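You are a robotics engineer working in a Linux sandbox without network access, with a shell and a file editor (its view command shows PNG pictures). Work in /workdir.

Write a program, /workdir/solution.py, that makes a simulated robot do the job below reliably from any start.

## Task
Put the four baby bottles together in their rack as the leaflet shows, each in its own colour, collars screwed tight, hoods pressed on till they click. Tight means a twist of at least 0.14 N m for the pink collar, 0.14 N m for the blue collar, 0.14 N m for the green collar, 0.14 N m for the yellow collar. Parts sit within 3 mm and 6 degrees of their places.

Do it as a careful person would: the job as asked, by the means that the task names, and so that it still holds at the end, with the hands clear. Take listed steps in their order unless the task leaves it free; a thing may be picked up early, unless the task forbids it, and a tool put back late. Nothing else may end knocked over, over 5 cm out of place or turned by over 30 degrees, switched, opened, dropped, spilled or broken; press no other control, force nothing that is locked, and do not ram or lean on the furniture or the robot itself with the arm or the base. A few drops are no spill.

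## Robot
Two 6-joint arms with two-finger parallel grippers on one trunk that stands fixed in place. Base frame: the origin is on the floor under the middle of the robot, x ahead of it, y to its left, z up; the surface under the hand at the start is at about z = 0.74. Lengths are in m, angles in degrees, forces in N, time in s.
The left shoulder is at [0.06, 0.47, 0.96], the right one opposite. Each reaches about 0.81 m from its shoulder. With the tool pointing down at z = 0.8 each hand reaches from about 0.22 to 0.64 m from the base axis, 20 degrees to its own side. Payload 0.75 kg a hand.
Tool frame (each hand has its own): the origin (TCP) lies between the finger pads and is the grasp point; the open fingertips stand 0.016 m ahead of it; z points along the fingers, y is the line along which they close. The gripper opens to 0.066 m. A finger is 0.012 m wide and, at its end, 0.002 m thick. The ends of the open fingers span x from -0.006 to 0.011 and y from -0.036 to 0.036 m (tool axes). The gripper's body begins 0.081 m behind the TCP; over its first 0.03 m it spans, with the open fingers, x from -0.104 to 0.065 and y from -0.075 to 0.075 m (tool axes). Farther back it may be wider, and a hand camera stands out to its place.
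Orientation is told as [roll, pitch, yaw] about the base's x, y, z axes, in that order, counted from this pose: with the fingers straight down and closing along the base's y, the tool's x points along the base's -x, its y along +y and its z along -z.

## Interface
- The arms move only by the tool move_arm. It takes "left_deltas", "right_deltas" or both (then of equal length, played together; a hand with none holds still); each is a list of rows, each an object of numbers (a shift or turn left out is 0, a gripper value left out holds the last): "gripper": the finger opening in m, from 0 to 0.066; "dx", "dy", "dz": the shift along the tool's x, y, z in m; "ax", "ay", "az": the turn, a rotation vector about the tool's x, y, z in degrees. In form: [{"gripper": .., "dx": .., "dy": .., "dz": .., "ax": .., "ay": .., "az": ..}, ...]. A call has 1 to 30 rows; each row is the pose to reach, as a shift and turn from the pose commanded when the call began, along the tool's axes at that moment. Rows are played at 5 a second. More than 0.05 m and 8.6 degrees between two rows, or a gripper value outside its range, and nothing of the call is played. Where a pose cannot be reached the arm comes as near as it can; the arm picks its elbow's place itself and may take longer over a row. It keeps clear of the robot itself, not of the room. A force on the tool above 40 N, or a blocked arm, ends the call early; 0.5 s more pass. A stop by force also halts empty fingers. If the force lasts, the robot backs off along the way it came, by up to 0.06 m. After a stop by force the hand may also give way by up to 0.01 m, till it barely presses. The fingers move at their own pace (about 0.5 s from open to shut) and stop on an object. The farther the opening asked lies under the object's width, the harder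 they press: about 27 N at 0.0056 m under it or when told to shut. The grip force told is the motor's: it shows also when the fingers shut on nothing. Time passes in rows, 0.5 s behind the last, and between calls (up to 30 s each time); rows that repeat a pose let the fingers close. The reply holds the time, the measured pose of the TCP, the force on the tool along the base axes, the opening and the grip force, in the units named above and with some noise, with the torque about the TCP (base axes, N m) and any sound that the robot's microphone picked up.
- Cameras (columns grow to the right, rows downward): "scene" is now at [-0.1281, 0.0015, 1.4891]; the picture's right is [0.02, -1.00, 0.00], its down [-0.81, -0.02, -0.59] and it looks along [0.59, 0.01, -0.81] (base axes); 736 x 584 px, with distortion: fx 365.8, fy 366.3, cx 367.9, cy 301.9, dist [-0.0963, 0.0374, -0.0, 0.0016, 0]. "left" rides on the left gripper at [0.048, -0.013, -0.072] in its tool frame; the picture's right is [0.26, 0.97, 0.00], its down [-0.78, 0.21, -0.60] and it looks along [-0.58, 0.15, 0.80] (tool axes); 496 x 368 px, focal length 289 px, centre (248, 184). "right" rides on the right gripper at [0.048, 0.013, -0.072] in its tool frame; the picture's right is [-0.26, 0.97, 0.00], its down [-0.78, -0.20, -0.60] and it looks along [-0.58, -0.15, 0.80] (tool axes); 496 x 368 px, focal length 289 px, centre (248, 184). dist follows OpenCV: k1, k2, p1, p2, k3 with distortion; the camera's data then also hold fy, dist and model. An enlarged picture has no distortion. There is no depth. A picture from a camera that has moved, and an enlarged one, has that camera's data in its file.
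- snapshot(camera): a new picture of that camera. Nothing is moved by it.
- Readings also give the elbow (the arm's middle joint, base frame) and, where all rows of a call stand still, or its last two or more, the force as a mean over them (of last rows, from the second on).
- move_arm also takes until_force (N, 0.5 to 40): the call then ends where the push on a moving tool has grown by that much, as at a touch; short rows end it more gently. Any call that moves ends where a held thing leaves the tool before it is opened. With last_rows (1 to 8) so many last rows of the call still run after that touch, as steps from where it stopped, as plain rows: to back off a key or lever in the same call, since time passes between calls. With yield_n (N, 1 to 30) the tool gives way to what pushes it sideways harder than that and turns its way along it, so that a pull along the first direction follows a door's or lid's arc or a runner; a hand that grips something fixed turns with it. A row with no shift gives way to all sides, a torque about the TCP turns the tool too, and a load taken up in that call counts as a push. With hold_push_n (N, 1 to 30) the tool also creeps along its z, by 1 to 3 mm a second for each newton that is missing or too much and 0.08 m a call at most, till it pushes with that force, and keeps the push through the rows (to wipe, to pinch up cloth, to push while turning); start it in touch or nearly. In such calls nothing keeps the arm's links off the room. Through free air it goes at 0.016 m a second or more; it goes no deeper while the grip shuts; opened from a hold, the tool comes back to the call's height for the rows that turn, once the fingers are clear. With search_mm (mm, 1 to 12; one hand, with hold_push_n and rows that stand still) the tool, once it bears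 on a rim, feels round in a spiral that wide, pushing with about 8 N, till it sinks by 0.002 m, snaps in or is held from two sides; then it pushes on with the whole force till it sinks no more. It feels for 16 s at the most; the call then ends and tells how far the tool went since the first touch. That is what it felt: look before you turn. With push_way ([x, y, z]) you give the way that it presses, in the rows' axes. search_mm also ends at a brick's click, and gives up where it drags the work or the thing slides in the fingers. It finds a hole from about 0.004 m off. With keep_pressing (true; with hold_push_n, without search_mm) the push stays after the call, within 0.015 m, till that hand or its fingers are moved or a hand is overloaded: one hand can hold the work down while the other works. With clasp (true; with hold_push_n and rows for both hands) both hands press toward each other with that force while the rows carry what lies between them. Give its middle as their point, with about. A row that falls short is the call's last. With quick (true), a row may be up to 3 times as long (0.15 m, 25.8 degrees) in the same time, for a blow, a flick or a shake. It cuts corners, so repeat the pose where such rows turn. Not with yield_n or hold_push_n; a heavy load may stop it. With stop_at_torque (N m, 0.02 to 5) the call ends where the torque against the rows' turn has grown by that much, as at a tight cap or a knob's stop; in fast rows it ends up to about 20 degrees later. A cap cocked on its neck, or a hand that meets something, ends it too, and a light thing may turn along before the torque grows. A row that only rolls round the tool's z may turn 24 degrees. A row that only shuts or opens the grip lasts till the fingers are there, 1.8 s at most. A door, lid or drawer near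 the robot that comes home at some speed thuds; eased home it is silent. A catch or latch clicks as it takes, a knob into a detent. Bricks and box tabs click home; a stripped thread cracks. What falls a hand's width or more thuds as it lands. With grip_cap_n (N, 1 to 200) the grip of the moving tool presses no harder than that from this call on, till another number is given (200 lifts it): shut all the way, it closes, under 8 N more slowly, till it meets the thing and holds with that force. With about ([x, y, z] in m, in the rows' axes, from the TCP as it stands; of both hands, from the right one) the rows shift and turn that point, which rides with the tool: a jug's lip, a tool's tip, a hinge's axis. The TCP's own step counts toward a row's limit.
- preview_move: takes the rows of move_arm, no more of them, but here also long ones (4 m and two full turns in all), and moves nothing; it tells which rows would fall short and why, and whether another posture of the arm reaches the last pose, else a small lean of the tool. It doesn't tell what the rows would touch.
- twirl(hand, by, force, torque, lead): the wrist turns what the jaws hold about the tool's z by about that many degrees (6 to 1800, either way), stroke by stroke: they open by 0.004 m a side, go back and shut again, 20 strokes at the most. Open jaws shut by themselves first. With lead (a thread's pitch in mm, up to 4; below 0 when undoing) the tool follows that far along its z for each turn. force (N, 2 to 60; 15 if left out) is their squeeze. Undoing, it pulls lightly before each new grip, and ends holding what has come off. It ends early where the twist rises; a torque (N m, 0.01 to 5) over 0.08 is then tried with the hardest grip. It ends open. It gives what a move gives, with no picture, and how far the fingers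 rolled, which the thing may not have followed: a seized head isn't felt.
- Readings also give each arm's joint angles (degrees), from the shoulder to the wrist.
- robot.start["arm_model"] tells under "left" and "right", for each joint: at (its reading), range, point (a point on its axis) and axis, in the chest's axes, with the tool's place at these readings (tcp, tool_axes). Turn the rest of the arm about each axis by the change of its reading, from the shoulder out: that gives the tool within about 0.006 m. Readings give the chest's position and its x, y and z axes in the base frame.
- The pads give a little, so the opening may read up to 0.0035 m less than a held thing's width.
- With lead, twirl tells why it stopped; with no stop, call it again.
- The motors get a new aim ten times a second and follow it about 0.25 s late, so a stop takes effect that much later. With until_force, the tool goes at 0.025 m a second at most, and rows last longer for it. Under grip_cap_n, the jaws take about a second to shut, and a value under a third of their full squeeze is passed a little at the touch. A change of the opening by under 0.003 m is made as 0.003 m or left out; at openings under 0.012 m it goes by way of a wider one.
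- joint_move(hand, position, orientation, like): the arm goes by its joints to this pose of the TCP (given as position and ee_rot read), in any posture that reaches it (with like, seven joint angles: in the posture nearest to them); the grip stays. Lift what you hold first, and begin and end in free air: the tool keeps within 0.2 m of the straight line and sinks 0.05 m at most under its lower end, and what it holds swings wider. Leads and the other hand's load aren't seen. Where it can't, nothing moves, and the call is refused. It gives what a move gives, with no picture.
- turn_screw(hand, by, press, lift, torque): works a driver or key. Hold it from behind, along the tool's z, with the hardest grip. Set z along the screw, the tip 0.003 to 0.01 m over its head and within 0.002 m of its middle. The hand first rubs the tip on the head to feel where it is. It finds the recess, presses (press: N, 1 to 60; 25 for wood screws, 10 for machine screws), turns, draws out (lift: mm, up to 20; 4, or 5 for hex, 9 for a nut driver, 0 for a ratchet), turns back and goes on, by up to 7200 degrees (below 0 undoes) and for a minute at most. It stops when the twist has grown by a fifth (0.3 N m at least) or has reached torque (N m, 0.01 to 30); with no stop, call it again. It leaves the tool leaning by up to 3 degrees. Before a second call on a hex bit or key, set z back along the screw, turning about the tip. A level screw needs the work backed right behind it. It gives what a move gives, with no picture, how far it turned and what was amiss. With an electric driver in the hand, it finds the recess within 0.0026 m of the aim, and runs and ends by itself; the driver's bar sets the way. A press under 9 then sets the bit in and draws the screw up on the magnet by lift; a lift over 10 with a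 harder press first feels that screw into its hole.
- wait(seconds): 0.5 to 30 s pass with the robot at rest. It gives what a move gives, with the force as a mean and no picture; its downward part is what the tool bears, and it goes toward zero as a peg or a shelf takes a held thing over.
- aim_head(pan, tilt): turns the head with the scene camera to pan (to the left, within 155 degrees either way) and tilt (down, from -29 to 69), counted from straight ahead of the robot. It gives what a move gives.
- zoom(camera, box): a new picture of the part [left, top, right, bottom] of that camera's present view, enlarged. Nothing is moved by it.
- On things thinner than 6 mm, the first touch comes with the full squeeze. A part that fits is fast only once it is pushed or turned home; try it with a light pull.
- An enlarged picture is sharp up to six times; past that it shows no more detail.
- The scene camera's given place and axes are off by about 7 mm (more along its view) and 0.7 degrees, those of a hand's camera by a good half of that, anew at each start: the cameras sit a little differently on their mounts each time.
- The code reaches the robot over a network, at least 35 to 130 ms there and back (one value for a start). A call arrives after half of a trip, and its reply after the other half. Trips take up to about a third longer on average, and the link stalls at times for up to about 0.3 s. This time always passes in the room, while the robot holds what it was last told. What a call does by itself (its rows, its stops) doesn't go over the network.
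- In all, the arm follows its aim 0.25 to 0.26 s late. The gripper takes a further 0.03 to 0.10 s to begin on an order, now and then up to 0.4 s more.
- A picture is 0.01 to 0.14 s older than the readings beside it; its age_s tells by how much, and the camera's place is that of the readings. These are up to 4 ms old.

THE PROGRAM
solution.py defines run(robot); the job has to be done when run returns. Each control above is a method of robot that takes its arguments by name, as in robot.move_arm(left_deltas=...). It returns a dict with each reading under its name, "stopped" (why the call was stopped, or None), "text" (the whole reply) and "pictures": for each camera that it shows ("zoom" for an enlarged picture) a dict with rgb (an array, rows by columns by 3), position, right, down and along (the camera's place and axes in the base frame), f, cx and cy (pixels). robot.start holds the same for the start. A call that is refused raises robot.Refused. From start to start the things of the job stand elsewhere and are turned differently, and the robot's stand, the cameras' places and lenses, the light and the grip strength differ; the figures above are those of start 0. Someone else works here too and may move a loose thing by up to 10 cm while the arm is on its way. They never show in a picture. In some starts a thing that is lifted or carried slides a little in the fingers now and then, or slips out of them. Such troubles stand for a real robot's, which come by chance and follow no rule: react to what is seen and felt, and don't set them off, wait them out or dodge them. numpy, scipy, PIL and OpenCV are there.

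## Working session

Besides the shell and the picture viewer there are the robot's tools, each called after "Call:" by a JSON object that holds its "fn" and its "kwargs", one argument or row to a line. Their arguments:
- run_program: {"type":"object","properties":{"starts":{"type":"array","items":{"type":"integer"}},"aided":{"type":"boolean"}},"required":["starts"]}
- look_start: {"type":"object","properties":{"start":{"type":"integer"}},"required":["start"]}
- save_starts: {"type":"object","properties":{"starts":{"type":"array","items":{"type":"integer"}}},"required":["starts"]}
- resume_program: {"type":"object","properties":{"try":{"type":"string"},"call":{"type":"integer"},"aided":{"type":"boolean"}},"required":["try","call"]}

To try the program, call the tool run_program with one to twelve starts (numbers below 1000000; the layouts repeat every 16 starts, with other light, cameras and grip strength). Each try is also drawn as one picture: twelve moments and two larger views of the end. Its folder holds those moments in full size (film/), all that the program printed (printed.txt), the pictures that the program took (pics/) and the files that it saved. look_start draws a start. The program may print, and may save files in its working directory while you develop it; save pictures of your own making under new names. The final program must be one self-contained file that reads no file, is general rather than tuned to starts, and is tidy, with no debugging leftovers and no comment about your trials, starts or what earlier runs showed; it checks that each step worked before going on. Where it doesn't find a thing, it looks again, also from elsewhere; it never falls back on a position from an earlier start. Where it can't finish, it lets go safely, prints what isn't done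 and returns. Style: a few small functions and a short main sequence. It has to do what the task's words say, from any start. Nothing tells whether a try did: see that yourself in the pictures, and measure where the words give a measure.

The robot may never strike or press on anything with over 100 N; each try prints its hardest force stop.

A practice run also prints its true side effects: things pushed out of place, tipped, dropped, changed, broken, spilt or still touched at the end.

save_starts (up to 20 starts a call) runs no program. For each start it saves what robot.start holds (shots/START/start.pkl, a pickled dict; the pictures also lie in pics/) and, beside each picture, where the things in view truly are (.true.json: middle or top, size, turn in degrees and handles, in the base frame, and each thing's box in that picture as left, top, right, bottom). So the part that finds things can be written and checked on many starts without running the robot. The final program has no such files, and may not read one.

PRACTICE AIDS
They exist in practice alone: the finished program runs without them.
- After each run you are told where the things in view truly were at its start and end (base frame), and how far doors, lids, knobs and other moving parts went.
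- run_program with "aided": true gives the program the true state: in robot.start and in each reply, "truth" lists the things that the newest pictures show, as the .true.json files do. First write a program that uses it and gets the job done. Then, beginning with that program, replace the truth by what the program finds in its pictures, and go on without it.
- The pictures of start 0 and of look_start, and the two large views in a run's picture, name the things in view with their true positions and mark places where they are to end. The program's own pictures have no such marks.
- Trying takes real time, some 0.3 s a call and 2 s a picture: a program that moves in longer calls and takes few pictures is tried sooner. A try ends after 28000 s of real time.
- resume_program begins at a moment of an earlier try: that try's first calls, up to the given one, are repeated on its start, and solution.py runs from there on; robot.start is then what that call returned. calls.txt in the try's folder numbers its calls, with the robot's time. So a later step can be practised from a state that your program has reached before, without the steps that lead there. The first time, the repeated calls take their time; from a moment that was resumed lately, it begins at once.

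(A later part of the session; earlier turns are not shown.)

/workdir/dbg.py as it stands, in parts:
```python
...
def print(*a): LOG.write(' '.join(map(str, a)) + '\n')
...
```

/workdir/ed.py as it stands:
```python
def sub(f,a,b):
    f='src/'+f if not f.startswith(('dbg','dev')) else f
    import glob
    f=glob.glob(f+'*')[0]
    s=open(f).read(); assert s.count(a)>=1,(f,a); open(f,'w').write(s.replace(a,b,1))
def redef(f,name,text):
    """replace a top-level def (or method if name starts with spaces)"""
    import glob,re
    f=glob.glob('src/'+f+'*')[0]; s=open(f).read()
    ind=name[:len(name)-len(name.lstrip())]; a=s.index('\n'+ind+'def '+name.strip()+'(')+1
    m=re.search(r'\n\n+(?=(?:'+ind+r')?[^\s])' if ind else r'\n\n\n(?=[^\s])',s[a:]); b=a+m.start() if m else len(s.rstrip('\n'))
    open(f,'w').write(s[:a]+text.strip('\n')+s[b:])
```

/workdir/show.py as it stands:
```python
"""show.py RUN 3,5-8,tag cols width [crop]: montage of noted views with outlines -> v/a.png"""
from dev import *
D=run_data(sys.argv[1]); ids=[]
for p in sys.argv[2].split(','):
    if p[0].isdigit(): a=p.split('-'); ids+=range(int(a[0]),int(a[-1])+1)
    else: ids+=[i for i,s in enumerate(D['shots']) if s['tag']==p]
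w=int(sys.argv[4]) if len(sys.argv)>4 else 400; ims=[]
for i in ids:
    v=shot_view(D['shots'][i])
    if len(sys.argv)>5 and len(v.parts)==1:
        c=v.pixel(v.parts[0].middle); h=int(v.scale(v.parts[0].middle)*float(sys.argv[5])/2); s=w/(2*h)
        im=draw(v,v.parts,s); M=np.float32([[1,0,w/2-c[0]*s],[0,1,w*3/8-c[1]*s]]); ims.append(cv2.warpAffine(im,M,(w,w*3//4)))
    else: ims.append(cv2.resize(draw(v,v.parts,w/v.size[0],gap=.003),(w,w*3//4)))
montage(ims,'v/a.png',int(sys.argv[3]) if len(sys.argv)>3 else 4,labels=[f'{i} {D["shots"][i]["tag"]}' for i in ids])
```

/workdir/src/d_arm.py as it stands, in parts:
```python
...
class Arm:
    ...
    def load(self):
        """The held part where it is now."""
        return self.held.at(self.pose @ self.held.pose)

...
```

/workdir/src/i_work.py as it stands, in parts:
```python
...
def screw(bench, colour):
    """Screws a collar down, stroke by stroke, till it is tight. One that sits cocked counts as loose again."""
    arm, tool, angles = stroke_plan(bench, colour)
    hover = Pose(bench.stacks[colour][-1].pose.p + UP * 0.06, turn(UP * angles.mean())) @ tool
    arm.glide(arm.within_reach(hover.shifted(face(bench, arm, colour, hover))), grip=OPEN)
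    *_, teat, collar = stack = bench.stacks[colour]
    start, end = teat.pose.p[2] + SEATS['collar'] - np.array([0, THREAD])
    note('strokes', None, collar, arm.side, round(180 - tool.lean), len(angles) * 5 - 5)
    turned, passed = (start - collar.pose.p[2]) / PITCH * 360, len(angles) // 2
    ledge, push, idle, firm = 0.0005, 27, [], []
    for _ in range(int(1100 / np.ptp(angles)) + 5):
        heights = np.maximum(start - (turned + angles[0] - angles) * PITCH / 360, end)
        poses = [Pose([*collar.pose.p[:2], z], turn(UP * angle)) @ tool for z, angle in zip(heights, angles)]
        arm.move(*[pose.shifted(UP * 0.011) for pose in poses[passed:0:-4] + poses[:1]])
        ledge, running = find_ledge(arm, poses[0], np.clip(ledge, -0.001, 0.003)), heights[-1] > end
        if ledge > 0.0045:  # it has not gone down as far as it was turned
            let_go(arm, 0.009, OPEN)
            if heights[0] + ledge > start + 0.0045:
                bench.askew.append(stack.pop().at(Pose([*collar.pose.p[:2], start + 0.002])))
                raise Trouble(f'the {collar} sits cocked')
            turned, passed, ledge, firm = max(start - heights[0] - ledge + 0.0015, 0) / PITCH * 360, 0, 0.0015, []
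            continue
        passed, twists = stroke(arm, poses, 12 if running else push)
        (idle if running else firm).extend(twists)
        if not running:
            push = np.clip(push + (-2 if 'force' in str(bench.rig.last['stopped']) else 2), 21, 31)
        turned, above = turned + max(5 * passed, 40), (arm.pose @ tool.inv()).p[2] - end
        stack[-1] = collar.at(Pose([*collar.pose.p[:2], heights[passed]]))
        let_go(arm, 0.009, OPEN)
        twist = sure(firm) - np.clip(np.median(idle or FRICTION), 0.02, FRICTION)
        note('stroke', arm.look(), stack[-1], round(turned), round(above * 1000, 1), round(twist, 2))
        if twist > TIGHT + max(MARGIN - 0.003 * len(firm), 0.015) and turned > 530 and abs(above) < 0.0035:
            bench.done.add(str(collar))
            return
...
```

```bash
cd /workdir && sed -n 56,150p runs/031_start235/log.txt | grep -v "^   ?" | cut -c1-200
```

```text
137s c95 #30 hold green bottle 0.78 [0.6 1.8 0.3] 0.72 [2.2 2.2 -0.8] [0.403 -0.296 -0.000] 0.0376  | T d=[2.1 2.6 -1.0] tilt 0
137s c95  refine  rr [0.345 -0.020 -0.095 -0.027 0.220 -0.020 0.040] 
137s c95 #31 locate green ring 0.96 [0.083 0.926 -0.029] 
144s c100  above  [-0.8 0.0 25.1] 
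147s c104 #32 down green bottle [1.9 -0.9 -0.6] [1.3 -0.6 9.6]  | T d=[2.4 1.3 -0.7] tilt 0
151s c109 #33 seat green bottle 0.9 1 [-0.380 -0.868 -0.682] 0  | T d=[0.267 1.159 -0.777] tilt 0
151s c109  refine  rbrrr [-0.468 0.365 -0.042 0.095 0.026 -0.055 0.008] 
== bottle t=151 call 109 cpu 27 mem 327
155s c111 #34 examine yellow bottle (0 0.744 0.79 1.00) [0.967 0.896 1.118]  | T d=[2.6 -0.5 0.1] tilt 0
155s c111  plan yellow bottle left 1.5 20 0.0376 20 
158s c114 #35 last yellow bottle 0.93 [0.010 -0.128 -0.162] 0.0517  | T d=[2.6 -0.6 -0.0] tilt 0
161s c118  at  [0.260 0.548 -0.484] [2.0 -0.7 1.7] 
164s c120  shut  0.0373 [1.5 0.3 0.9] 
164s c121 #36 hold yellow bottle 0.95 [1.181 -0.308 0.909] 0.94 [1.194 -0.385 0.755] [-0.467 0.178 -0.000] 0.0373  | T d=[2.6 -0.2 0.5] tilt 0
   ! move_arm ['heard: thud'] stopped in row 3 (left hand): the held thing left the tool; the commanded pose is now the measured one
Trouble: the yellow bottle slipped out.
174s c130  refine  rbrrr [0.187 -0.367 0.216 -0.078 -0.000 -0.003 -0.000] 
174s c130  tray  121 [0.566 0.358 0.749] 0 
174s c130  tray  153 [0.563 -0.222 0.749] -1 
174s c130 #39 survey  18 of 19 3 
== bottle t=174 call 130 cpu 39 mem 327
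190s c132 #40 examine pink bottle (0 0.743 0.84 1.00) [1.4 1.0 0.4]  | T d=[2.9 -0.8 -0.6] tilt 0
190s c132  plan pink bottle left 1.7 25 0.0376 25 
192s c135 #41 last pink bottle 0.87 [-0.754 0.040 0.297] 0.052  | T d=[2.2 -0.8 -0.3] tilt 0
196s c139  at  [-0.491 -0.419 -0.040] [3.2 -1.9 2.1] 
199s c141  shut  0.0376 [-0.462 0.296 -0.646] 
199s c142 #42 hold pink bottle 0.87 [0.177 0.046 0.992] 0.85 [1.1 -0.1 1.6] [-0.1 -1.8 -0.0] 0.0376  | T d=[2.2 -0.4 -0.0] tilt 0
205s c146  track  [-0.087 -0.003 0.051 0.012 -0.132] 0.53 1  
205s c146 #43 hold pink bottle 0.8 [-0.291 -0.184 0.333] 0.61 [3.0 1.0 0.9] [0.8 -3.3 -0.0] 0.0376  | T d=[1.222 1.260 -0.978] tilt 0
205s c146  refine  rbrrr [-0.069 0.357 -0.172 -0.152 0.061 -0.159 -0.005] 
205s c146 #44 locate pink ring 0.79 [0.361 0.271 0.032] 
213s c151  above  [-1.2 0.2 27.4] 
216s c155 #45 down pink bottle [1.8 -0.4 0.0] [2.7 -3.1 9.2]  | T d=[1.086 0.106 -0.162] tilt 0
221s c160 #46 seat pink bottle 0.79 0.89 [0.922 0.183 -0.075] 0  | T d=[0.318 0.699 -0.247] tilt 0
221s c160  refine  rrb [0.124 0.470 0.157 0.117 -0.001 -0.063 0.043] 
== bottle t=221 call 160 cpu 41 mem 328
224s c162 #47 examine blue bottle (0 0.743 0.82 1.00) [2.2 -0.7 -0.1]  | T d=[4.1 0.1 -1.1] tilt 0
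224s c162  plan blue bottle left 3.2 35 0.0376 35 
226s c165 #48 last blue bottle 0.82 [-0.247 0.162 0.043] 0.0517  | T d=[3.9 0.3 -1.1] tilt 0
230s c169  at  [-0.5 0.7 -1.7] [2.1 0.5 2.1] 
232s c171  shut  0.0391 [-1.7 1.0 -2.5] 
232s c172 #49 hold blue bottle 0.86 [-0.436 0.296 0.920] 0.87 [-1.9 -0.0 1.2] [-0.4 1.6 0.0] 0.0391  | T d=[2.7 0.8 -0.4] tilt 0
238s c176  track  [-0.474 -0.116 0.147 0.095 -0.335] 0.55 0.95  
238s c176 #50 hold blue bottle 0.81 [-0.425 -0.093 0.227] 0.82 [-2.2 -0.3 0.4] [-0.1 2.1 0.0] 0.0389  | T d=[0.249 1.150 -1.188] tilt 0
238s c176  refine  brr [0.068 0.105 0.000 -0.011 0.007 -0.082 0.020] 
238s c176 #51 locate blue ring 0.84 [-0.6 -1.8 0.3] 
246s c180  above  [-0.2 -0.1 25.1] 
249s c184 #52 down blue bottle [1.8 -2.0 0.1] [1.9 -0.9 9.3]  | T d=[0.215 -0.453 0.137] tilt 0
254s c189 #53 seat blue bottle 0.74 0.84 [1.6 -1.2 0.1] 0  | T d=[0.279 -0.058 0.085] tilt 0
254s c189  refine  rbrb [0.287 -0.417 -0.093 0.053 -0.011 0.033 -0.006] 
== bottle t=254 call 189 cpu 43 mem 328
263s c193 #54 seat yellow bottle 0.43 0.53 [-6.6 -2.8 -4.1] 0 
266s c195 #55 seat yellow bottle 0.35 0.45 [-7.2 -3.7 -2.3] 0.1 
274s c198 #56 search  
280s c200 #57 search  
== bottle t=280 call 200 cpu 50 mem 328
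285s c202 #58 examine yellow bottle (106 0.787 0.49 0.44) (0 0.746 0.15 0.29) (88 0.768 0.92 0.94) (178 0.837 0.21 0.37) (88 0.768 0.92 0.96) (89 0.769 0.93 0.68) [12.4 2.8 -4.3]  | T d=[3.2 -1.6 1.2]
285s c202  plan yellow bottle left 94.9 45 0.051 90 
287s c204 #59 examine yellow bottle (89 0.769 0.91 0.87) (91 0.769 0.86 0.84) (167 0.840 0.32 0.38) (91 0.769 0.85 0.86) (105 0.788 0.67 0.69) [0.215 0.043 0.659]  | T d=[2.9 -1.2 2.4] tilt 87
287s c204  plan yellow bottle left 94.5 45 0.051 90 
292s c208 #60 last yellow bottle 0.89 [0.150 0.114 -0.486] 0.0655  | T d=[3.1 -1.1 1.9] tilt 87
296s c212  at  [2.3 0.5 5.6] [-3.8 2.2 8.6] 
296s c212  shut  0.0644 [2.3 0.5 5.6] 
Trouble: the fingers do not get hold of the yellow bottle.
306s c222  refine  rbrrbrb [-0.357 -0.477 0.056 0.027 -0.000 -0.001 -0.000] 
306s c222  tray  125 [0.569 0.358 0.749] -1 
306s c222  tray  153 [0.563 -0.222 0.749] -1 
306s c222 #63 survey  16 of 17 3 
== bottle t=306 call 222 cpu 67 mem 328
326s c225 #64 seat yellow bottle 0.42 0.52 [-5.7 -3.5 -3.6] 0 
328s c227 #65 seat yellow bottle 0.35 0.45 [-5.5 -3.4 -3.8] 0 
336s c230 #66 search  
342s c232 #67 search  
350s c234 #68 search  
355s c236 #69 search  
== bottle t=355 call 236 cpu 82 mem 328
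359s c238 #70 examine yellow bottle (104 0.788 0.24 0.08) (0 0.743 0.21 0.36) (85 0.767 0.21 0.34) (174 0.844 0.35 0.32) (87 0.771 0.24 0.31) (106 0.786 0.20 0.34) [-18.0 8.2 18.8] 
Trouble: the yellow bottle is not where it was.
366s c246  refine  rbrrbrb [0.015 -0.010 0.040 0.006 -0.000 -0.001 -0.000] 
366s c246  tray  125 [0.569 0.358 0.749] -1 
366s c246  tray  153 [0.563 -0.222 0.749] -1 
366s c246 #73 survey  16 of 17 3 
== bottle t=366 call 246 cpu 98 mem 328
386s c249 #74 seat yellow bottle 0.43 0.53 [-6.2 -2.7 -3.4] 0 
388s c251 #75 seat yellow bottle 0.4 0.5 [-6.4 -3.2 -2.6] 0.1 
396s c254 #76 search  
401s c256 #77 search  
409s c258 #78 search  
415s c260 #79 search  
== bottle t=415 call 260 cpu 113 mem 328
419s c262 #80 examine yellow bottle (100 0.784 0.27 0.09) (0 0.745 0.15 0.34) (85 0.768 0.23 0.34) (173 0.844 0.37 0.33) (86 0.769 0.21 0.34) (103 0.787 0.22 0.34) [-7.5 15.9 -0.5] 
Trouble: the yellow bottle is not where it was.
426s c270  refine  rbrrbrb [0.000 0.004 0.048 -0.011 -0.000 -0.001 -0.000] 
```

```bash
cd /workdir && python3 - <<'E'
from ed import *
sub('i_', "0.0005, 27, [], []", "0.0005, 24, [], []")
sub('i_', "else 2), 21, 31)", "else 1), 21, 27)")
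E
python3 show.py 031_start235 38,57,59,60,62,69,70,68 4 480; python3 - <<'E'
import pickle
D=pickle.load(open('/workdir/runs/031_start235/data.pkl','rb'))
last=None
for i,s in enumerate(D['shots'][:90]):
    for t in s['truth']:
        if t['name']=='yellow feeding bottle' and (t['centre'],t['yaw'])!=last:
            last=t['centre'],t['yaw']; print(i,s['tag'],t['centre'],t['yaw'],t['tilt'])
print({t['name']:(t['centre'],t['size']) for s in D['shots'] for t in s['truth'] if 'tray' in t['name'] or 'leaf' in t['name']})
print([ (k,v['edge']) for k,v in D['states'].items()][:3])
E
```

```text
0 survey [0.66, 0.357, 0.793] -45.0 0
36 hold [0.661, 0.357, 0.793] -45.0 0
37 survey [0.735, 0.303, 0.768] 177.0 87
61 survey [0.737, 0.304, 0.769] 174.0 86
{}
[(56, np.float64(0.36771953638703675)), (79, np.float64(0.36771953638703675)), (109, np.float64(0.36771953638703675))]
```

View /workdir/v/a.png

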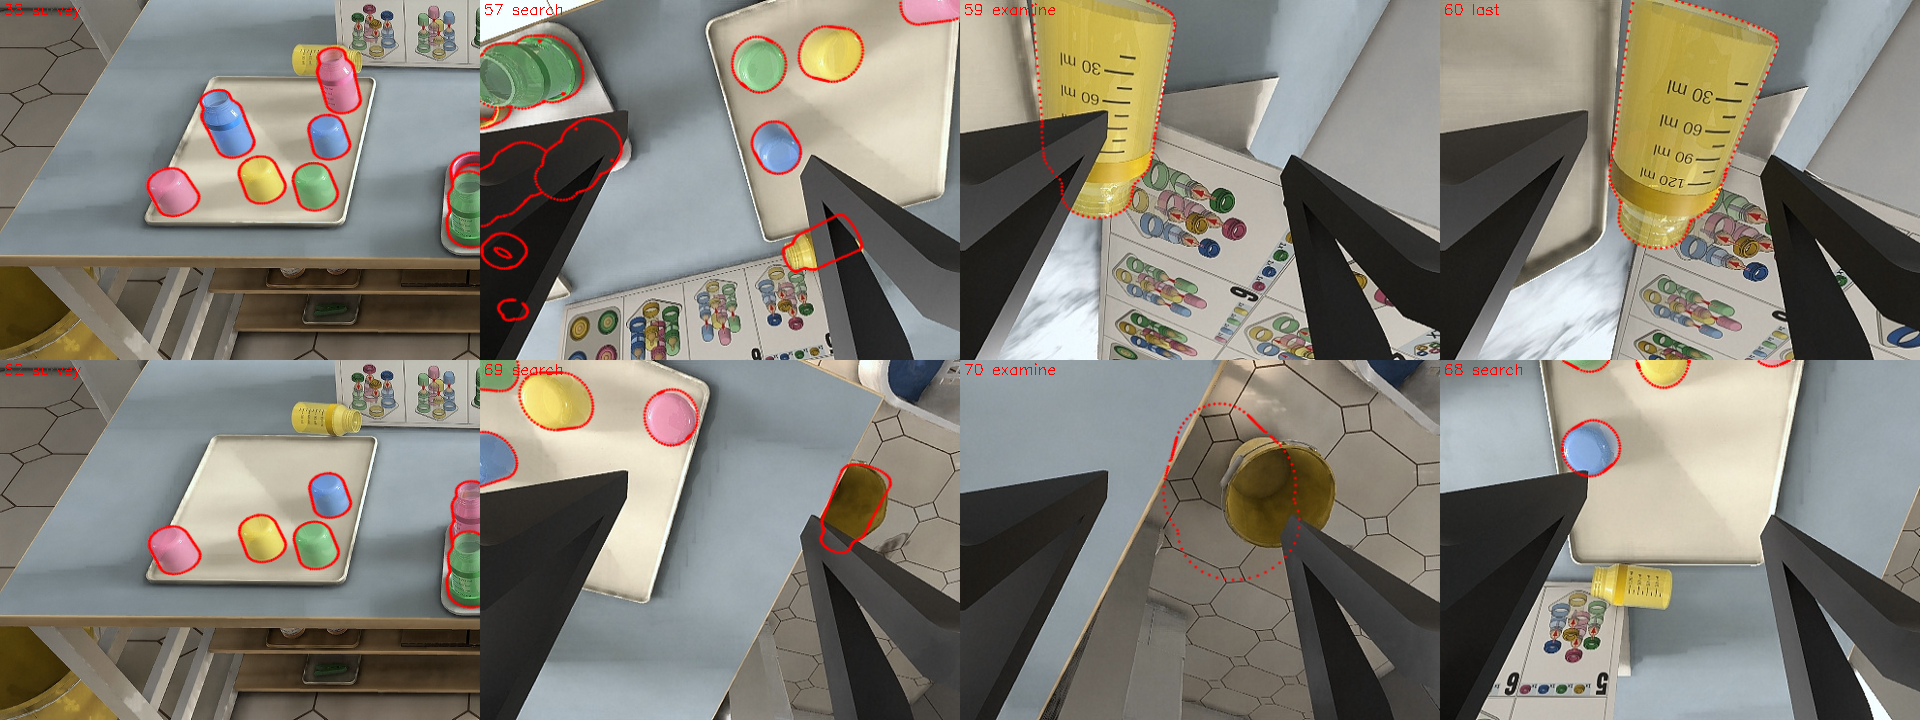

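```bash
cd /workdir; cat src/e_survey.py src/f_plan.py
```

```text
# ---------------------------------------------------------------- finding the parts

FLOOR = TABLE + 0.003
RING_FOOT = TABLE + 0.0095
TRAY = np.array([0.3, 0.26, 0])
ALL_PARTS = [(kind, c) for kind in ('ring', 'bottle', 'collar', 'hood') for c in COLOURS] + [('vent', 'vent'), ('teat', 'teat')] * 4


def table_edge(view, behind):
    """The x at which the table top ends toward the robot, going from a point on it."""
    xs, ys = np.arange(behind[0], 0.15, -0.002), behind[1] + np.linspace(-0.06, 0.06, 13)
    strip = sample(view.smooth, view.pixel(np.array([[(x, y, TABLE) for y in ys] for x in xs])))
    change = np.median(np.linalg.norm(tint(strip[6:]) - tint(strip[:-6]), axis=2), axis=1)
    return xs[6 + np.argmax(change > 0.4 * change.max())]


def patches(view, colour, known, span):
    """For each patch of the colour within a span of x that no known part covers, a grid of pixels over it."""
    mask = (view.like(colour) > 0.55).astype(np.uint8)
    for part in known:
        if alike(part.colour, colour):
            points, normals = part.shape.contour(part.pose.into(view.pose.p), 0.006)
            cv2.fillConvexPoly(mask, cv2.convexHull(view.pixel(part.pose.out(points + 0.003 * normals)).astype(np.int32)), 0)
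    mask = cv2.morphologyEx(mask, cv2.MORPH_OPEN, np.ones((3, 3)))
    for left, top, width, height, area in cv2.connectedComponentsWithStats(mask)[2][1:]:
        middle = view.on_level(np.array([[left + width / 2, top + height / 2]]), FLOOR + 0.03)[0]
        mm = view.scale(middle) / 1000
        if 200 < area / mm ** 2 < 20000 and span[0] - 0.02 < middle[0] < span[1] + 0.05:
            yield np.mgrid[left:left + width:2.5 * mm, top:top + height:2.5 * mm].reshape(2, -1).T


def stances(kind, usual):
    """How a part of this kind may rest: the lean of its axis and the z of its middle."""
    rests = [(lean, FLOOR + height) for lean, height in SHAPES[kind].rests()]
    if kind == 'ring':
        return [(0, RING_FOOT + SHAPES[kind].height / 2)]
    if kind == 'vent':
        return [(0, rests[0][1] + 0.011)] + rests[:2 if usual else None]
    return rests[:1 if usual else None]


def guesses(view, kind, colour, pixels, usual, known):
    """The parts of this kind that might make a patch, each with its match and its weight of evidence."""
    for lean, z in stances(kind, usual):
        places, found = view.on_level(pixels, z), []
        for yaw in range(0, 360 if 0 < lean < 179 else 1, 15):
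            part = Part(kind, colour, Pose(places.mean(0), turn(UP * yaw) @ turn([0, lean, 0])))
            part = part.shifted(places.mean(0) - part.middle)
            scores = match(view, part, places - part.middle)
            found.append((scores.max(), part.shifted(places[scores.argmax()] - part.middle)))
        score, part = max(found, key=lambda f: f[0])
        if score > 0.3:
            shift, score = seek(view, [part], 0.002, known)
            part = part.shifted(shift)
            outline = view.pixel(part.outline(view.pose.p, known)[0]).astype(np.float32)
            if len(outline):
                yield part, score, (score - (0.6 if lean else 0.5)) * cv2.arcLength(cv2.convexHull(outline), True) / view.scale(part.middle)


def same_thing(a, b, eye):
    """Whether two finds take the same place, or stem from the same patch of colour."""
    apart, both = norm(a.middle - b.middle), a.shape.radius + b.shape.radius
    aside = norm(np.cross(unit(a.bulk - eye), b.bulk - eye))
    return apart < 0.45 * both or alike(a.colour, b.colour) and (apart < 0.65 * both or aside < 0.42 * both)


def best_guesses(views, wanted, known, span, usual, least):
    """For each patch of colour that no known part covers, the likeliest of the wanted parts that match it."""
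    for view, colour in itertools.product(views, sorted({c for _, c in wanted})):
        for pixels in patches(view, colour, known, span):
            options = [(weight, part, view) for kind in sorted({k for k, c in wanted if c == colour})
                       for part, score, weight in guesses(view, kind, colour, pixels, usual, known)
                       if score > least and not any(same_thing(part, other, view.pose.p) for other in known)]
            if options:
                yield max(options, key=lambda option: option[0])


def find_parts(views, wanted, known, span):
    """Finds the wanted parts: first the clear ones as they usually stand or lie, then the rest, and last those
    so far back that they may be drawings on the leaflet."""
    wanted, found, outside = list(wanted), [], []
    for usual, least, back in ((True, 0.8, 0.06), (True, 0.68, 0.06), (False, 0.55, 0.06), (True, 0.7, 0), (False, 0.42, 0.06)):
        outside, count = outside if back else [], -1
        while count < len(found + outside):
            count, options = len(found + outside), best_guesses(views, wanted, known + found + outside, span, usual, least)
            for _, part, view in sorted(options, key=lambda option: -option[0]):
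                if (part.kind, part.colour) not in wanted or any(same_thing(part, other, view.pose.p) for other in found + outside):
                    continue
                if span[0] < part.middle[0] < span[1] - back:
                    wanted.remove((part.kind, part.colour))
                    found.append(part)
                else:
                    outside.append(part)
    return found


def find_holders(view, span):
    """The empty vent holders, each told by its dark bore in a white rim."""
    grey = view.smooth.mean(2)
    mm = view.scale(view.on_level(view.size[None] / 2, FLOOR)[0]) / 1000
    rim = cv2.morphologyEx(grey, cv2.MORPH_CLOSE, cv2.getStructuringElement(cv2.MORPH_ELLIPSE, (int(6 * mm) * 2 + 1,) * 2))
    _, _, boxes, middles = cv2.connectedComponentsWithStats((grey < 0.55 * rim).astype(np.uint8))
    found = []
    for (_, _, width, height, area), middle in zip(boxes[1:], middles[1:]):
        top = view.on_level(middle[None], FLOOR + SHAPES['holder'].height)[0]
        ring = sample(view.smooth, view.pixel(top + 0.006 * turn(np.outer(range(0, 360, 45), UP))[:, 0])[None])[0]
        white = np.linalg.norm(tint(ring), axis=1).max() < 0.2 and ring.mean(1).min() > 0.7 * rim[int(middle[1]), int(middle[0])]
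        if white and 15 < area / mm ** 2 < 80 and max(width, height) < 13 * mm and span[0] < top[0] < span[1]:
            found.append(Part('holder', None, Pose(top - UP * SHAPES['holder'].height)))
    return found


def tray_rim(view, near):
    """A row of posts along the rim of the tray near this point. A tray is warmer in colour than the table."""
    cell, options = 0.002, []
    grid = (np.moveaxis(np.mgrid[:321, :321, :1], 0, -1)[:, :, 0] - [160, 160, 0]) * cell
    warmth = np.clip(tint(view.smooth)[..., 1], -0.1, 0.1) * view.clear
    for yaw in range(-30, 31):
        frame = Pose([*near, TABLE + SHAPES['post'].height], turn(UP * yaw))
        flat = sample(warmth, view.pixel(frame.out(grid)))
        inner, whole, outer = (cv2.boxFilter(flat, -1, (TRAY[1::-1] / cell).round().astype(int) + more, normalize=False) for more in (-5, 1, 7))
        scores = 2 * whole - inner - outer
        options.append((scores.max(), frame @ Pose(grid.reshape(-1, 3)[scores.argmax()])))
    score, tray = max(options, key=lambda option: option[0])
    note('tray', None, None, round(score), tray.p, heading(tray.R[:, 0]))
    corners = tray.out((TRAY / 2 - 0.001) * [[1, 1, 0], [-1, 1, 0], [-1, -1, 0], [1, -1, 0]])
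    return [Part('post', None, Pose([x, y, TABLE])) for x, y, _ in np.vstack(np.linspace(corners, np.roll(corners, 1, 0), 60)) if score > 60]


# ---------------------------------------------------------------- choosing grasps and ways

PAD = np.array([0.0025, 0, 0.010])
TIP_CORNERS = FINGER[2:4]
SPINS = [Pose([0, 0, 0], turn(UP * angle)) for angle in range(0, 360, 15)]
PLAY = 0.007  # of each open finger beside what it is to grip
Grip = namedtuple('Grip', 'width height force')
FROM_ABOVE = dict(bottle=Grip(0.0376, 0.084, 12), vent=Grip(0.0144, 0.0475, 9), teat=Grip(0.0296, 0.006, 6),
                  collar=Grip(0.0528, 0.003, 16), hood=Grip(0.05, 0.022, 9))  # height: of the fingertips
OVER_RIM = dict(teat=[Grip(0.0296, 0.008, 6)], collar=[Grip(0.0528, 0.008, 16)])
FROM_ANY_SIDE = dict(bottle=[(Grip(0.051, 0.04, 12), 70, 120)], teat=[(Grip(0.0366, 0.001, 7), 70, 130)],
                     vent=[(Grip(0.0076, 0.018, 12), 70, 130), (Grip(0.037, 0.044, 9), 30, 180)],
                     collar=[(Grip(0.0528, 0.006, 16), 80, 180)], hood=[(Grip(0.052, 0.01, 9), 70, 180)])  # of the pads
MOST_TILT = 50  # a part that is held more aslant than this has to be passed to the other hand
Plan = namedtuple('Plan', 'cost arm part grip grasp')


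def tool_on(height, tilt, tips=True):
    """The tool's pose in a part's axes: leaning off the axis by tilt, the fingertips or the pads at a height."""
    R = turn([0, -tilt, 0]) @ DOWNWARD
    return Pose(UP * (height - tips * ((TIP_CORNERS - PAD) @ R[2]).min()) - R @ PAD, R)


def all_round(frame, tool):
    return [frame @ spin @ tool for spin in SPINS]


def opening_for(width):
    return min(width + 2 * PLAY, OPEN)


def gripper_points(arm, width, play=0.):
    """Points on the fingers (the tips first), the body and the camera, in the tool's axes. The fingers take up the
    room from this width outward by their play."""
    fingers = [(PAD[0] + i * (0.007 + 0.24 * s), side * (width / 2 + j * (play + 0.002 + 0.33 * s)), 0.016 - s)
               for s in (0, 0.008, 0.016, 0.025, 0.035, 0.05, 0.065, 0.08) for i in (-1, 0, 1) for j in (0, 1) for side in (-1, 1)]
    body = list(itertools.product(np.linspace(-0.104, 0.065, 9), np.linspace(-0.075, 0.075, 8), [-0.081]))
    wrist = list(itertools.product((-0.06, 0, 0.06), (-0.06, 0, 0.06), (-0.13, -0.2)))
    camera = arm.mount.out(np.array(list(itertools.product((-0.02, 0, 0.02), (-0.02, 0, 0.02), (0, -0.03)))))
    return np.vstack([fingers, body, wrist, camera])


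def columns_of(things):
    return np.vstack([[[9, 9, 0, TABLE]]] + [thing.columns() for thing in things])


def clearance(points, columns):
    aside = np.linalg.norm(points[:, None, :2] - columns[:, :2], axis=2) - columns[:, 2]
    return np.maximum(aside, points[:, 2:] - columns[:, 3]).min()


def pose_costs(arm, poses, width, things, wall=np.inf, lift=0.05):
    """How poor each pose is: stretched, twisted, or near to things, the table or whatever stands behind a wall."""
    R, p = np.array([pose.R for pose in poses]), np.array([pose.p for pose in poses])
    way = p + R @ WRIST - arm.shoulder
    stretch = np.maximum(np.linalg.norm(way, axis=1), np.linalg.norm(way + UP * lift, axis=1))
    twist = np.degrees(np.arccos(np.clip((R[:, :2, 1] * unit(way[:, 1::-1] * [-1, 1])).sum(1), -1, 1)))
    costs = np.where(stretch < REACH, np.maximum(stretch - 0.57, 0) * 200 + twist * 0.03, np.inf)
    columns = columns_of(t for t in things if norm((t.middle - p.mean(0))[:2]) < 0.26)
    local = gripper_points(arm, width, PLAY)
    for i in np.flatnonzero(costs < np.inf):
        points = poses[i].out(local)
        room = min(clearance(points, columns), points[48:, 2].min() - FLOOR - 0.008,
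                   (wall + 0.2 * (points[:, 2] - TABLE) - points[:, 0]).min(), 4 * (points[:, 2].min() - FLOOR) + 0.008)
        costs[i] += max(0.014 - room, 0) * 800 + 40 * (room < 0.001)
    return costs


def cheapest(arm, poses, costs):
    """The cheapest of the poses that the arm can take, with its cost."""
    for i in np.argsort(costs)[:30]:
        if costs[i] < np.inf and arm.posture(poses[i]) is not None:
            return costs[i], poses[i]
    return np.inf, None


def carried_points(arm):
    points = gripper_points(arm, arm.width)
    if arm.held:
        r, z = arm.held.shape.skin.T
        points = np.vstack([points] + [arm.held.pose.out(spin.out(np.c_[r, 0 * r, z])) for spin in SPINS[::3]])
    return points


def travel(arm, goal, things, opening=None):
    """Goes up, across above all things, and down to the goal."""
    top, points, goal = columns_of(things)[:, 3].max(), carried_points(arm), arm.within_reach(goal)
    up, over = (arm.within_reach(pose.shifted(UP * max(top + 0.025 - pose.out(points)[:, 2].min(), 0))) for pose in (arm.pose, goal))
    arm.parked = False
    if norm(goal.p - arm.pose.p) < 0.045 and arm.sweep(arm.pose, goal) < 30:
        return arm.glide(goal, grip=opening)
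    if up.p[2] > arm.pose.p[2] + 0.005:
        arm.glide(up)
    arm.glide(over, goal, grip=opening, anew=True)


def viewpoint(arm, pose, part):
    """The pose, drawn back till the part lies well inside the hand camera's picture."""
    for _ in range(25):
        _, down, along = (pose @ arm.eye()).into(part.bulk)
        if down - part.shape.radius > -0.42 * along or pose.p[0] < 0.27:
            break
        pose = pose.shifted(unit(pose.R[:, 0] * [1, 1, 0]) * 0.01)
    return arm.within_reach(pose)


def park(arm, things):
    if not arm.parked:
        travel(arm, arm.facing(np.array([0.3, np.sign(arm.shoulder[1]) * 0.55, 1.04])), things)
    arm.parked = True
```

```bash
cd /workdir && sed -n 190,262p runs/031_start234/log.txt | grep -v "^   ?" | grep -v "refine\|tray\|track\|hold\|above\|down" | cut -c1-200
```

```text
414s c336 #95 seat teat 0.96 1.06 [-0.602 -0.705 -0.190] 1.2  | T d=[3.1 -2.4 -0.0] tilt 0
== teat t=414 call 336 cpu 57 mem 326
420s c338 #96 examine teat (0 0.741 0.93 1.00) [3.2 -2.3 -1.6]  | T d=[2.6 -1.4 1.4] tilt 0
420s c338  plan teat right 0.4 10 0.0296 10 
424s c342 #97 last teat 0 [0.000 0.000 0.000] 0.0439 
Trouble: the teat is no longer there.
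430s c350 #100 survey  10 of 11 5 
== teat t=430 call 350 cpu 64 mem 326
439s c352 #101 examine teat (0 0.744 0.94 1.00) [0.592 0.317 0.683]  | T d=[3.4 -2.1 -0.3] tilt 0
439s c352  plan teat right 0.5 10 0.0296 10 
444s c356 #102 last teat 0.97 [0.169 0.531 0.062] 0.0439  | T d=[3.6 -1.6 -0.3] tilt 0
446s c357  at  [0.066 0.386 -1.210] [1.9 0.9 2.7] 
448s c359  shut  0.0264 [0.8 -0.4 -1.5] 
455s c364 #105 locate vent 0.89 [-0.332 -0.204 -0.101]  | T d=[3.1 -1.6 -1.2] tilt 0
465s c374 #107 seat teat 0.86 0.96 [-1.7 -0.2 -0.4] 0.4  | T d=[3.5 -1.8 -0.5] tilt 0
== teat t=465 call 374 cpu 69 mem 326
470s c376 #108 examine teat (0 0.743 0.92 0.98) [0.446 0.696 0.344]  | T d=[3.6 -2.2 -0.7] tilt 0
470s c376  plan teat right 0.5 10 0.0296 10 
474s c380 #109 last teat 0.97 [-0.285 -0.013 0.481] 0.0439  | T d=[3.4 -2.2 -0.2] tilt 0
476s c381  at  [-0.666 0.089 -0.084] [1.1 0.2 2.7] 
478s c383  shut  0.0271 [-0.668 0.191 -0.868] 
485s c388 #112 locate vent 0.98 [0.918 -0.003 -0.022]  | T d=[3.2 -2.0 -1.3] tilt 0
496s c398 #114 seat teat 0.98 1.08 [-0.4 -1.6 -0.6] 1  | T d=[3.9 -1.6 -0.9] tilt 0
== teat t=496 call 398 cpu 73 mem 326
506s c402 #115 seat teat 0 0.1 [-6.0 2.0 0.0] 0 
509s c404 #116 seat teat 0 0.14 [-13.9 1.8 0.9] 24.3 
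512s c406 #117 search  
514s c408 #118 search  
516s c410 #119 search  
== teat t=516 call 410 cpu 75 mem 326
520s c412 #120 examine teat (0 0.743 0.09 0.12) [-1.1 -7.8 0.3] 
Trouble: the teat is not where it was.
526s c420 #123 survey  8 of 9 5 
== teat t=526 call 420 cpu 79 mem 326
536s c423 #124 seat teat 0 0.1 [-6.0 2.0 0.0] 0 
539s c425 #125 seat teat 0 0.14 [-11.5 -0.3 1.5] 18.9 
542s c427 #126 search  
544s c429 #127 search  
546s c431 #128 search  
== teat t=546 call 431 cpu 82 mem 326
550s c433 #129 examine teat (0 0.743 0.09 0.12) [-2.0 -8.0 0.2] 
Trouble: the teat is not where it was.
556s c441 #132 survey  8 of 9 5 
== teat t=556 call 441 cpu 86 mem 326
566s c444 #133 seat teat 0 0.1 [-6.0 2.0 0.0] 0 
568s c446 #134 seat teat 0 0.1 [-2.8 0.5 3.7] 0.3 
571s c448 #135 search  
574s c450 #136 search  
```

```bash
cd /workdir; python3 show.py 031_start234 100,123,119,120 4 480; cat src/c_vision.py | sed -n 1,130p
```

```text
class Part:
    def __init__(self, kind, colour, pose, squash=1.):
        self.kind, self.colour, self.pose, self.shape, self.squash = kind, colour, pose, SHAPES[kind], squash

    def __str__(self):
        return self.kind if self.kind == self.colour else f'{self.colour} {self.kind}'

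    def at(self, pose):
        return Part(self.kind, self.colour, pose, self.squash)

    def shifted(self, by):
        return self.at(self.pose.shifted(by))

    @property
    def middle(self):
        return self.pose.out(self.shape.middle)

    @property
    def bulk(self):
        """The middle of what shows most of it."""
        return self.pose.out(UP * 0.044) if self.kind == 'vent' else self.middle

    @property
    def in_holder(self):
        return self.kind == 'vent' and self.pose.lean < 20 and 0.009 < self.pose.p[2] - TABLE < 0.025

    def columns(self):
        """Upright cylinders that enclose the part: x, y, radius, top."""
        r, z = self.shape.skin.T
        centres = self.pose.out(np.outer(z, UP))
        return np.c_[centres[:, :2], r, centres[:, 2] + r * norm(self.pose.axis[:2])]

    def hits(self, eye, points):
        return self.shape.hits(self.pose.into(eye) / self.squash, self.pose.into(points) / self.squash)

    def outline(self, eye, others=(), gap=0.002):
        """The stretch of the part's outline that shows against another colour, with its normals."""
        points, normals = self.shape.contour(self.pose.into(eye) / self.squash, gap)
        shown = (points[:, 2] > VENT_STEM) | (not self.in_holder)
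        points, normals = self.pose.out(points[shown] * self.squash), normals[shown] @ self.pose.R.T
        beside, far = points + normals * 0.0006, np.linalg.norm(points - eye, axis=1)
        free = np.isinf(self.hits(eye, beside))
        for other in others:
            if norm(np.cross(unit(self.middle - eye), other.middle - eye)) < 2 * self.shape.bound + other.shape.bound:
                free &= other.hits(eye, beside) > (1e3 if alike(other.colour, self.colour) else far)
        return points[free], normals[free]


# ---------------------------------------------------------------- pictures

TINTS = dict(pink=(5, 15, 0.3), blue=(-118, 10, 0.33), green=(147, 20, 0.3), yellow=(82, 5, 0.42),
             vent=(-67, 10, 0.3), teat=(68, 5, 0.42))  # hue, its leeway, full strength
PALE = np.array([0.012, 0.012, -0.024])  # pale things are a little warm on the whole
TINT_AXES = np.array([[1, 1], [-1, 1], [0, -2]]) / np.sqrt([2, 6])


def tint(rgb):
    """A colour without its brightness, as a point in a plane with grey at the origin."""
    return np.log(rgb + np.float32(12)) @ TINT_AXES.astype(np.float32)


def likeness(rgb, colour):
    """How much each pixel has this part colour: 1 for the colour, 0 for grey, less for other colours."""
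    (hue, leeway, full), (u, v) = TINTS[colour], np.moveaxis(tint(rgb), -1, 0)
    off = np.radians(np.maximum(abs(wrap(np.degrees(np.arctan2(v, u)) - hue)) - leeway, 0))
    like = np.minimum(np.hypot(u, v) / full, 1) * (np.cos(off) - 1.5 * np.sin(off))
    return np.maximum(like, -0.3) * np.clip(rgb.max(-1) / 20 - 1.5, 0, 1)


def alike(colour, other):
    return colour in TINTS and other in TINTS and abs(TINTS[colour][0] - TINTS[other][0]) < 20


def is_gripper(rgb):
    return (rgb.max(-1) < 70) & (np.linalg.norm(tint(rgb), axis=-1) < 0.18)


def white_balance(picture):
    """The gains that take a camera's colour cast off the pale things in its picture."""
    rgb = cv2.blur(picture['rgb'].astype(np.float32), (5, 5))
    logs = np.log(rgb[(rgb.min(-1) > 70) & (rgb.max(-1) < 250) & (np.linalg.norm(tint(rgb), axis=-1) < 0.25)])
    cast = np.percentile(logs.T - logs.mean(1), [8, 92], axis=1).mean(0) if len(logs) > 5000 else PALE
    return np.exp(PALE - cast)


def told_pose(picture):
    u, _, v = np.linalg.svd(np.array([picture['right'], picture['down'], picture['along']]).T)
    return Pose(picture['position'], u @ v)


class View:
    """A picture with the pose of its camera."""

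    def __init__(self, picture, pose, gains, arm=None):
        self.rgb, self.pose, self.arm = np.minimum(picture['rgb'] * gains, 255).astype(np.float32), pose, arm
        self.f, self.centre = picture['f'], np.array([picture['cx'], picture['cy']]) - 0.5
        self.size, self.maps = np.array(self.rgb.shape[1::-1]), {}
        self.smooth = cv2.GaussianBlur(self.rgb, (0, 0), 0.8)
        self.clear = np.pad(~is_gripper(self.smooth)[2:-2, 2:-2], 2).astype(np.float32)

    def seen_from(self, pose):
        view = copy.copy(self)
        view.pose = pose
        return view

    def pixel(self, points):
        q = self.pose.into(points)
        return q[..., :2] / np.maximum(q[..., 2:], 1e-3) * self.f + self.centre

    def on_level(self, pixels, z):
        rays = np.c_[(pixels - self.centre) / self.f, np.ones(len(pixels))] @ self.pose.R.T
        return self.pose.p + rays * (z - self.pose.p[2]) / np.minimum(rays[:, 2:], -1e-3)

    def shows(self, pixels, margin=3):
        return ((pixels > margin) & (pixels < self.size - margin - 1)).all(-1)

    def sees(self, pixels):
        """Which pixels are in the picture and not on a gripper."""
        return sample(self.clear, pixels) > 0.5

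    def scale(self, point):
        """Pixels per metre at this point."""
        return self.f / max(self.pose.into(point)[2], 0.02)

    def like(self, colour):
        if colour not in self.maps:
            self.maps[colour] = likeness(self.smooth, colour)
        return self.maps[colour]

    def grain(self):
```

View /workdir/v/a.png

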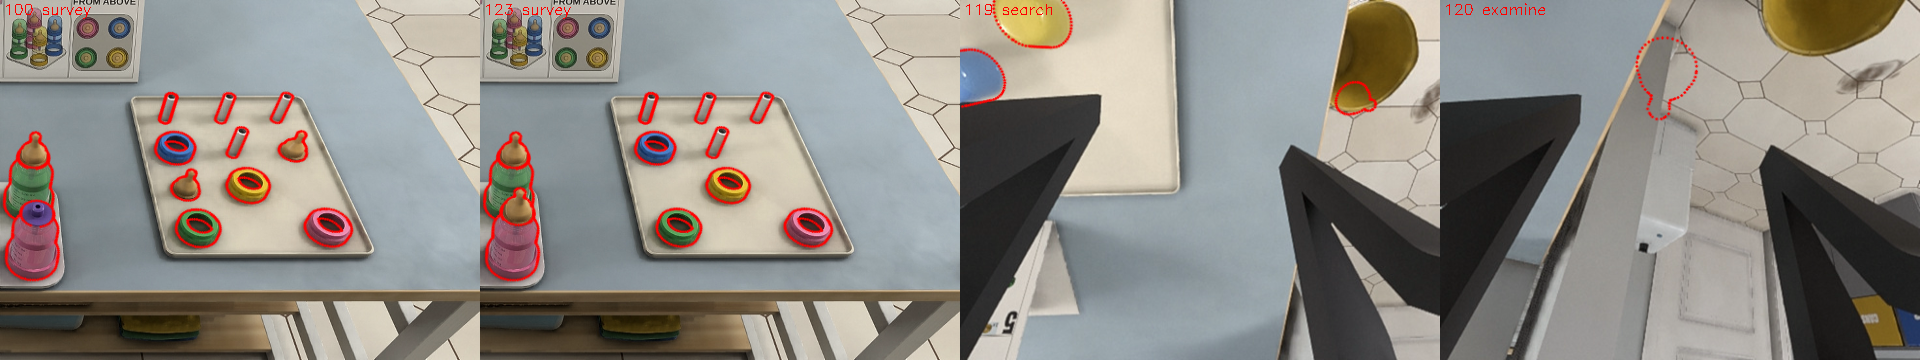

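```bash
cd /workdir && cat dev.py | head -60; sed -n 130,200p src/c_vision.py; cat show.py
```

```text
import glob, pickle, json, sys
def note(tag, view, part, *info): print('  ', tag, part if not isinstance(part, list) else '', *info)
exec('\n'.join(open(f).read() for f in sorted(glob.glob('/workdir/src/*.py'))), globals())
from mont import montage
np.set_printoptions(precision=2,suppress=True,linewidth=170)
def unplain(t): return t and Part(t[0], t[1], Pose(t[2], t[3]), *t[4:])
def loadpic(path):
    p=json.load(open(path[:-4]+'.json')); p['rgb']=cv2.imread(path)[:,:,::-1].copy(); return p
def draw(view, parts, scale=1, col=(255,0,0), im=None, gap=.002):
    if im is None: im = cv2.resize(view.rgb.astype(np.uint8), None, fx=scale, fy=scale, interpolation=cv2.INTER_CUBIC)
    for s in parts:
        for u in view.pixel(s.outline(view.pose.p,[o for o in parts if o is not s],gap)[0]):
            if np.abs(u).max() < 1e4: cv2.circle(im, tuple(int(a) for a in np.round(((u + .5) * scale - .5) * 16)), 12, col, -1, cv2.LINE_AA, 4)
    return im
def truth_parts(T):
    out=[]
    for t in T:
        n=t['name'].split(); kind={'tube':'vent'}.get(n[-1],n[-1]); col=n[0] if n[0] in COLOURS else kind
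        if kind=='rack':
            R=turn([0,0,t['yaw']+90])
            out+=[Part('ring',c,Pose(np.r_[t['centre'][:2],.769-SHAPES['ring'].height]+R@[a*.045,b*.045,0])) for c,a,b in (('pink',1,1),('blue',1,-1),('green',-1,1),('yellow',-1,-1))]
        elif t['tilt']==0: out.append(Part(kind,col,Pose(np.r_[t['centre'][:2],t['foot_top_z'][0]])))
    return out
def shot_view(s):
    if 'jpg' in s: s=dict(s,rgb=cv2.imdecode(s['jpg'],1))
    v=View(s,Pose(s['p'],s['R']),1.); v.tag=s['tag']; v.tool=s['tool'] and Pose(*s['tool']); v.side=s['side']; v.width=s.get('width'); v.q=s.get('q'); v.parts=[unplain(p) for p in s.get('parts',[])]; v.truth=s.get('truth'); return v
def run_data(name):
    D=pickle.load(open(glob.glob(f'/workdir/runs/{name}*/data.pkl')[0] if name[-1]=='_' else f'/workdir/runs/{name}/data.pkl','rb')); return D
def bench_of(D, call):
    class R: start=D['start']
    rig=Rig(R); bench=Bench(rig); S=D['states'][call]
    rig.errors, rig.head = S['errors'], D['head']
    for a, s in zip(rig.arms, S['arms']): a.__dict__.update(s); a.held = unplain(s['held']); a.q=a.aim.copy()
    bench.loose, bench.holders, bench.askew = ([unplain(p) for p in S[k]] for k in ('loose', 'holders', 'askew'))
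    bench.stacks = {c: [unplain(p) for p in s] for c, s in S['stacks'].items()}; bench.edge, bench.done = S['edge'], S['done']
    return bench
    def grain(self):
        """At each pixel, the direction of the edge there (its angle doubled), weighted by how clear it is."""
        across, down = (cv2.Sobel(np.log(self.smooth + 12), -1, i, 1 - i) for i in (1, 0))
        edge = ((across + 1j * down) ** 2).sum(2)
        edge *= cv2.erode(self.clear, np.ones((7, 7))) / (abs(edge) + 0.03)
        return np.dstack([edge.real, edge.imag])

    def edges(self, colour, points, normals, reach):
        """Seeks a colour's border across an outline. Gives the outline points with the borders found."""
        pixels = self.pixel(points)
        across = unit(self.pixel(points + normals * 1e-4) - pixels + 1e-9)
        t = np.arange(-reach - 4, reach + 4.1, 0.5)
        lines = pixels[:, None] + across[:, None] * t[:, None]
        rgb = np.mean([sample(self.rgb, lines + k * across[:, None, ::-1] * [-1, 1]) for k in (-1, 0, 1)], 0)
        like = likeness(rgb, colour)
        contrast = np.linalg.norm(rgb[:, 10:-6] - rgb[:, 6:-10], axis=2)
        drop = (like[:, :-16] + like[:, 3:-13] - like[:, 16:] - like[:, 13:-3]) / 2
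        clear = self.sees(lines)
        drop *= clear[:, 16:] & clear[:, :-16]
        rows, last = np.arange(len(points)), contrast.shape[1] - 2
        j = np.clip((drop * contrast).argmax(1), 1, last)
        for _ in range(2):
            j = np.clip(j + np.argmax([contrast[rows, j + k] for k in (-1, 0, 1)], 0) - 1, 1, last)
        a, b, c = (contrast[rows, j + k] for k in (-1, 0, 1))
        offset = t[8:-8][j] + 0.5 * np.clip((a - c) / (2 * (a - 2 * b + c) - 1e-4), -1, 1)
        found = pixels + across * offset[:, None]
        good = (drop[rows, j] > 0.2) & (b > 8) & self.shows(found)
        return points[good], found[good], across[good]


def sample(image, pixels):
    grid = np.clip(pixels, -1e4, 1e4).astype(np.float32)
    return cv2.remap(image, grid[..., 0], grid[..., 1], cv2.INTER_LINEAR, borderMode=cv2.BORDER_REPLICATE)


def match(view, part, shifts, others=()):
    """From 0 to 1, for each shift of the part: its colour lies inside of its outline and not outside."""
    points, normals = part.outline(view.pose.p, others, gap=0.004)
    if len(points) < 6:
        return np.zeros(len(shifts))
    margin = max(0.002, 2 / view.scale(part.middle))
    inner, outer = (view.pixel(points + side * normals + shifts[:, None]) for side in (-margin, margin))
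    seen = view.sees(inner) & view.sees(outer)
    inner, outer = sample(view.like(part.colour), inner), sample(view.like(part.colour), outer)
    gain = np.clip((inner - outer) / 0.4, -0.5, 1) * np.clip(inner / 0.4 + 0.3, 0, 1)
    return (gain * seen).sum(1) / np.maximum(seen.sum(1), 0.7 * len(points))


def seek(view, parts, radius, others=(), plane=np.eye(3)[:2]):
    """The shift of the parts within a radius, level or in a plane, that matches best, and how well."""
    shift = np.zeros(3)
    for span, count in ((radius, min(int(radius / 0.002) + 1, 24)), (0.003, 3)):
        steps = np.linspace(-span, span, 2 * count + 1)
        shifts = np.array(list(itertools.product(steps, steps))) @ plane
        scores = np.mean([match(view, part.shifted(shift), shifts,
                                [*others, *(p.shifted(shift) for p in parts if p is not part)]) for part in parts], 0)
        shift = shift + shifts[scores.argmax()]
    return shift, scores.max()


def track(before, was, view, part, pivot, others):
    """The part, shifted and tipped about the pivot till the edges that it had in an earlier picture recur best."""
    steps, eye = np.linspace(-1, 1, 110) * was.shape.bound, before.pose.p
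    through = was.middle + np.array(list(itertools.product(steps, steps))) @ before.pose.R.T[:2]
    old, far = sample(before.grain(), before.pixel(through)[None])[0], was.hits(eye, through)
    chosen = (far < 1) & (np.linalg.norm(old, axis=1) > 0.25)
    for other in others:
        if norm(other.middle - was.middle) < 0.05:
            hidden = np.uint8(other.hits(eye, through) < np.minimum(far, 1)).reshape(len(steps), -1)
            chosen &= cv2.dilate(hidden, np.ones((11, 11))).ravel() == 0
    chosen = np.flatnonzero(chosen)[::chosen.sum() // 1800 + 1]
"""show.py RUN 3,5-8,tag cols width [crop]: montage of noted views with outlines -> v/a.png"""
from dev import *
D=run_data(sys.argv[1]); ids=[]
for p in sys.argv[2].split(','):
    if p[0].isdigit(): a=p.split('-'); ids+=range(int(a[0]),int(a[-1])+1)
    else: ids+=[i for i,s in enumerate(D['shots']) if s['tag']==p]
w=int(sys.argv[4]) if len(sys.argv)>4 else 400; ims=[]
for i in ids:
    v=shot_view(D['shots'][i])
    if len(sys.argv)>5 and len(v.parts)==1:
        c=v.pixel(v.parts[0].middle); h=int(v.scale(v.parts[0].middle)*float(sys.argv[5])/2); s=w/(2*h)
        im=draw(v,v.parts,s); M=np.float32([[1,0,w/2-c[0]*s],[0,1,w*3/8-c[1]*s]]); ims.append(cv2.warpAffine(im,M,(w,w*3//4)))
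    else: ims.append(cv2.resize(draw(v,v.parts,w/v.size[0],gap=.003),(w,w*3//4)))
montage(ims,'v/a.png',int(sys.argv[3]) if len(sys.argv)>3 else 4,labels=[f'{i} {D["shots"][i]["tag"]}' for i in ids])
```

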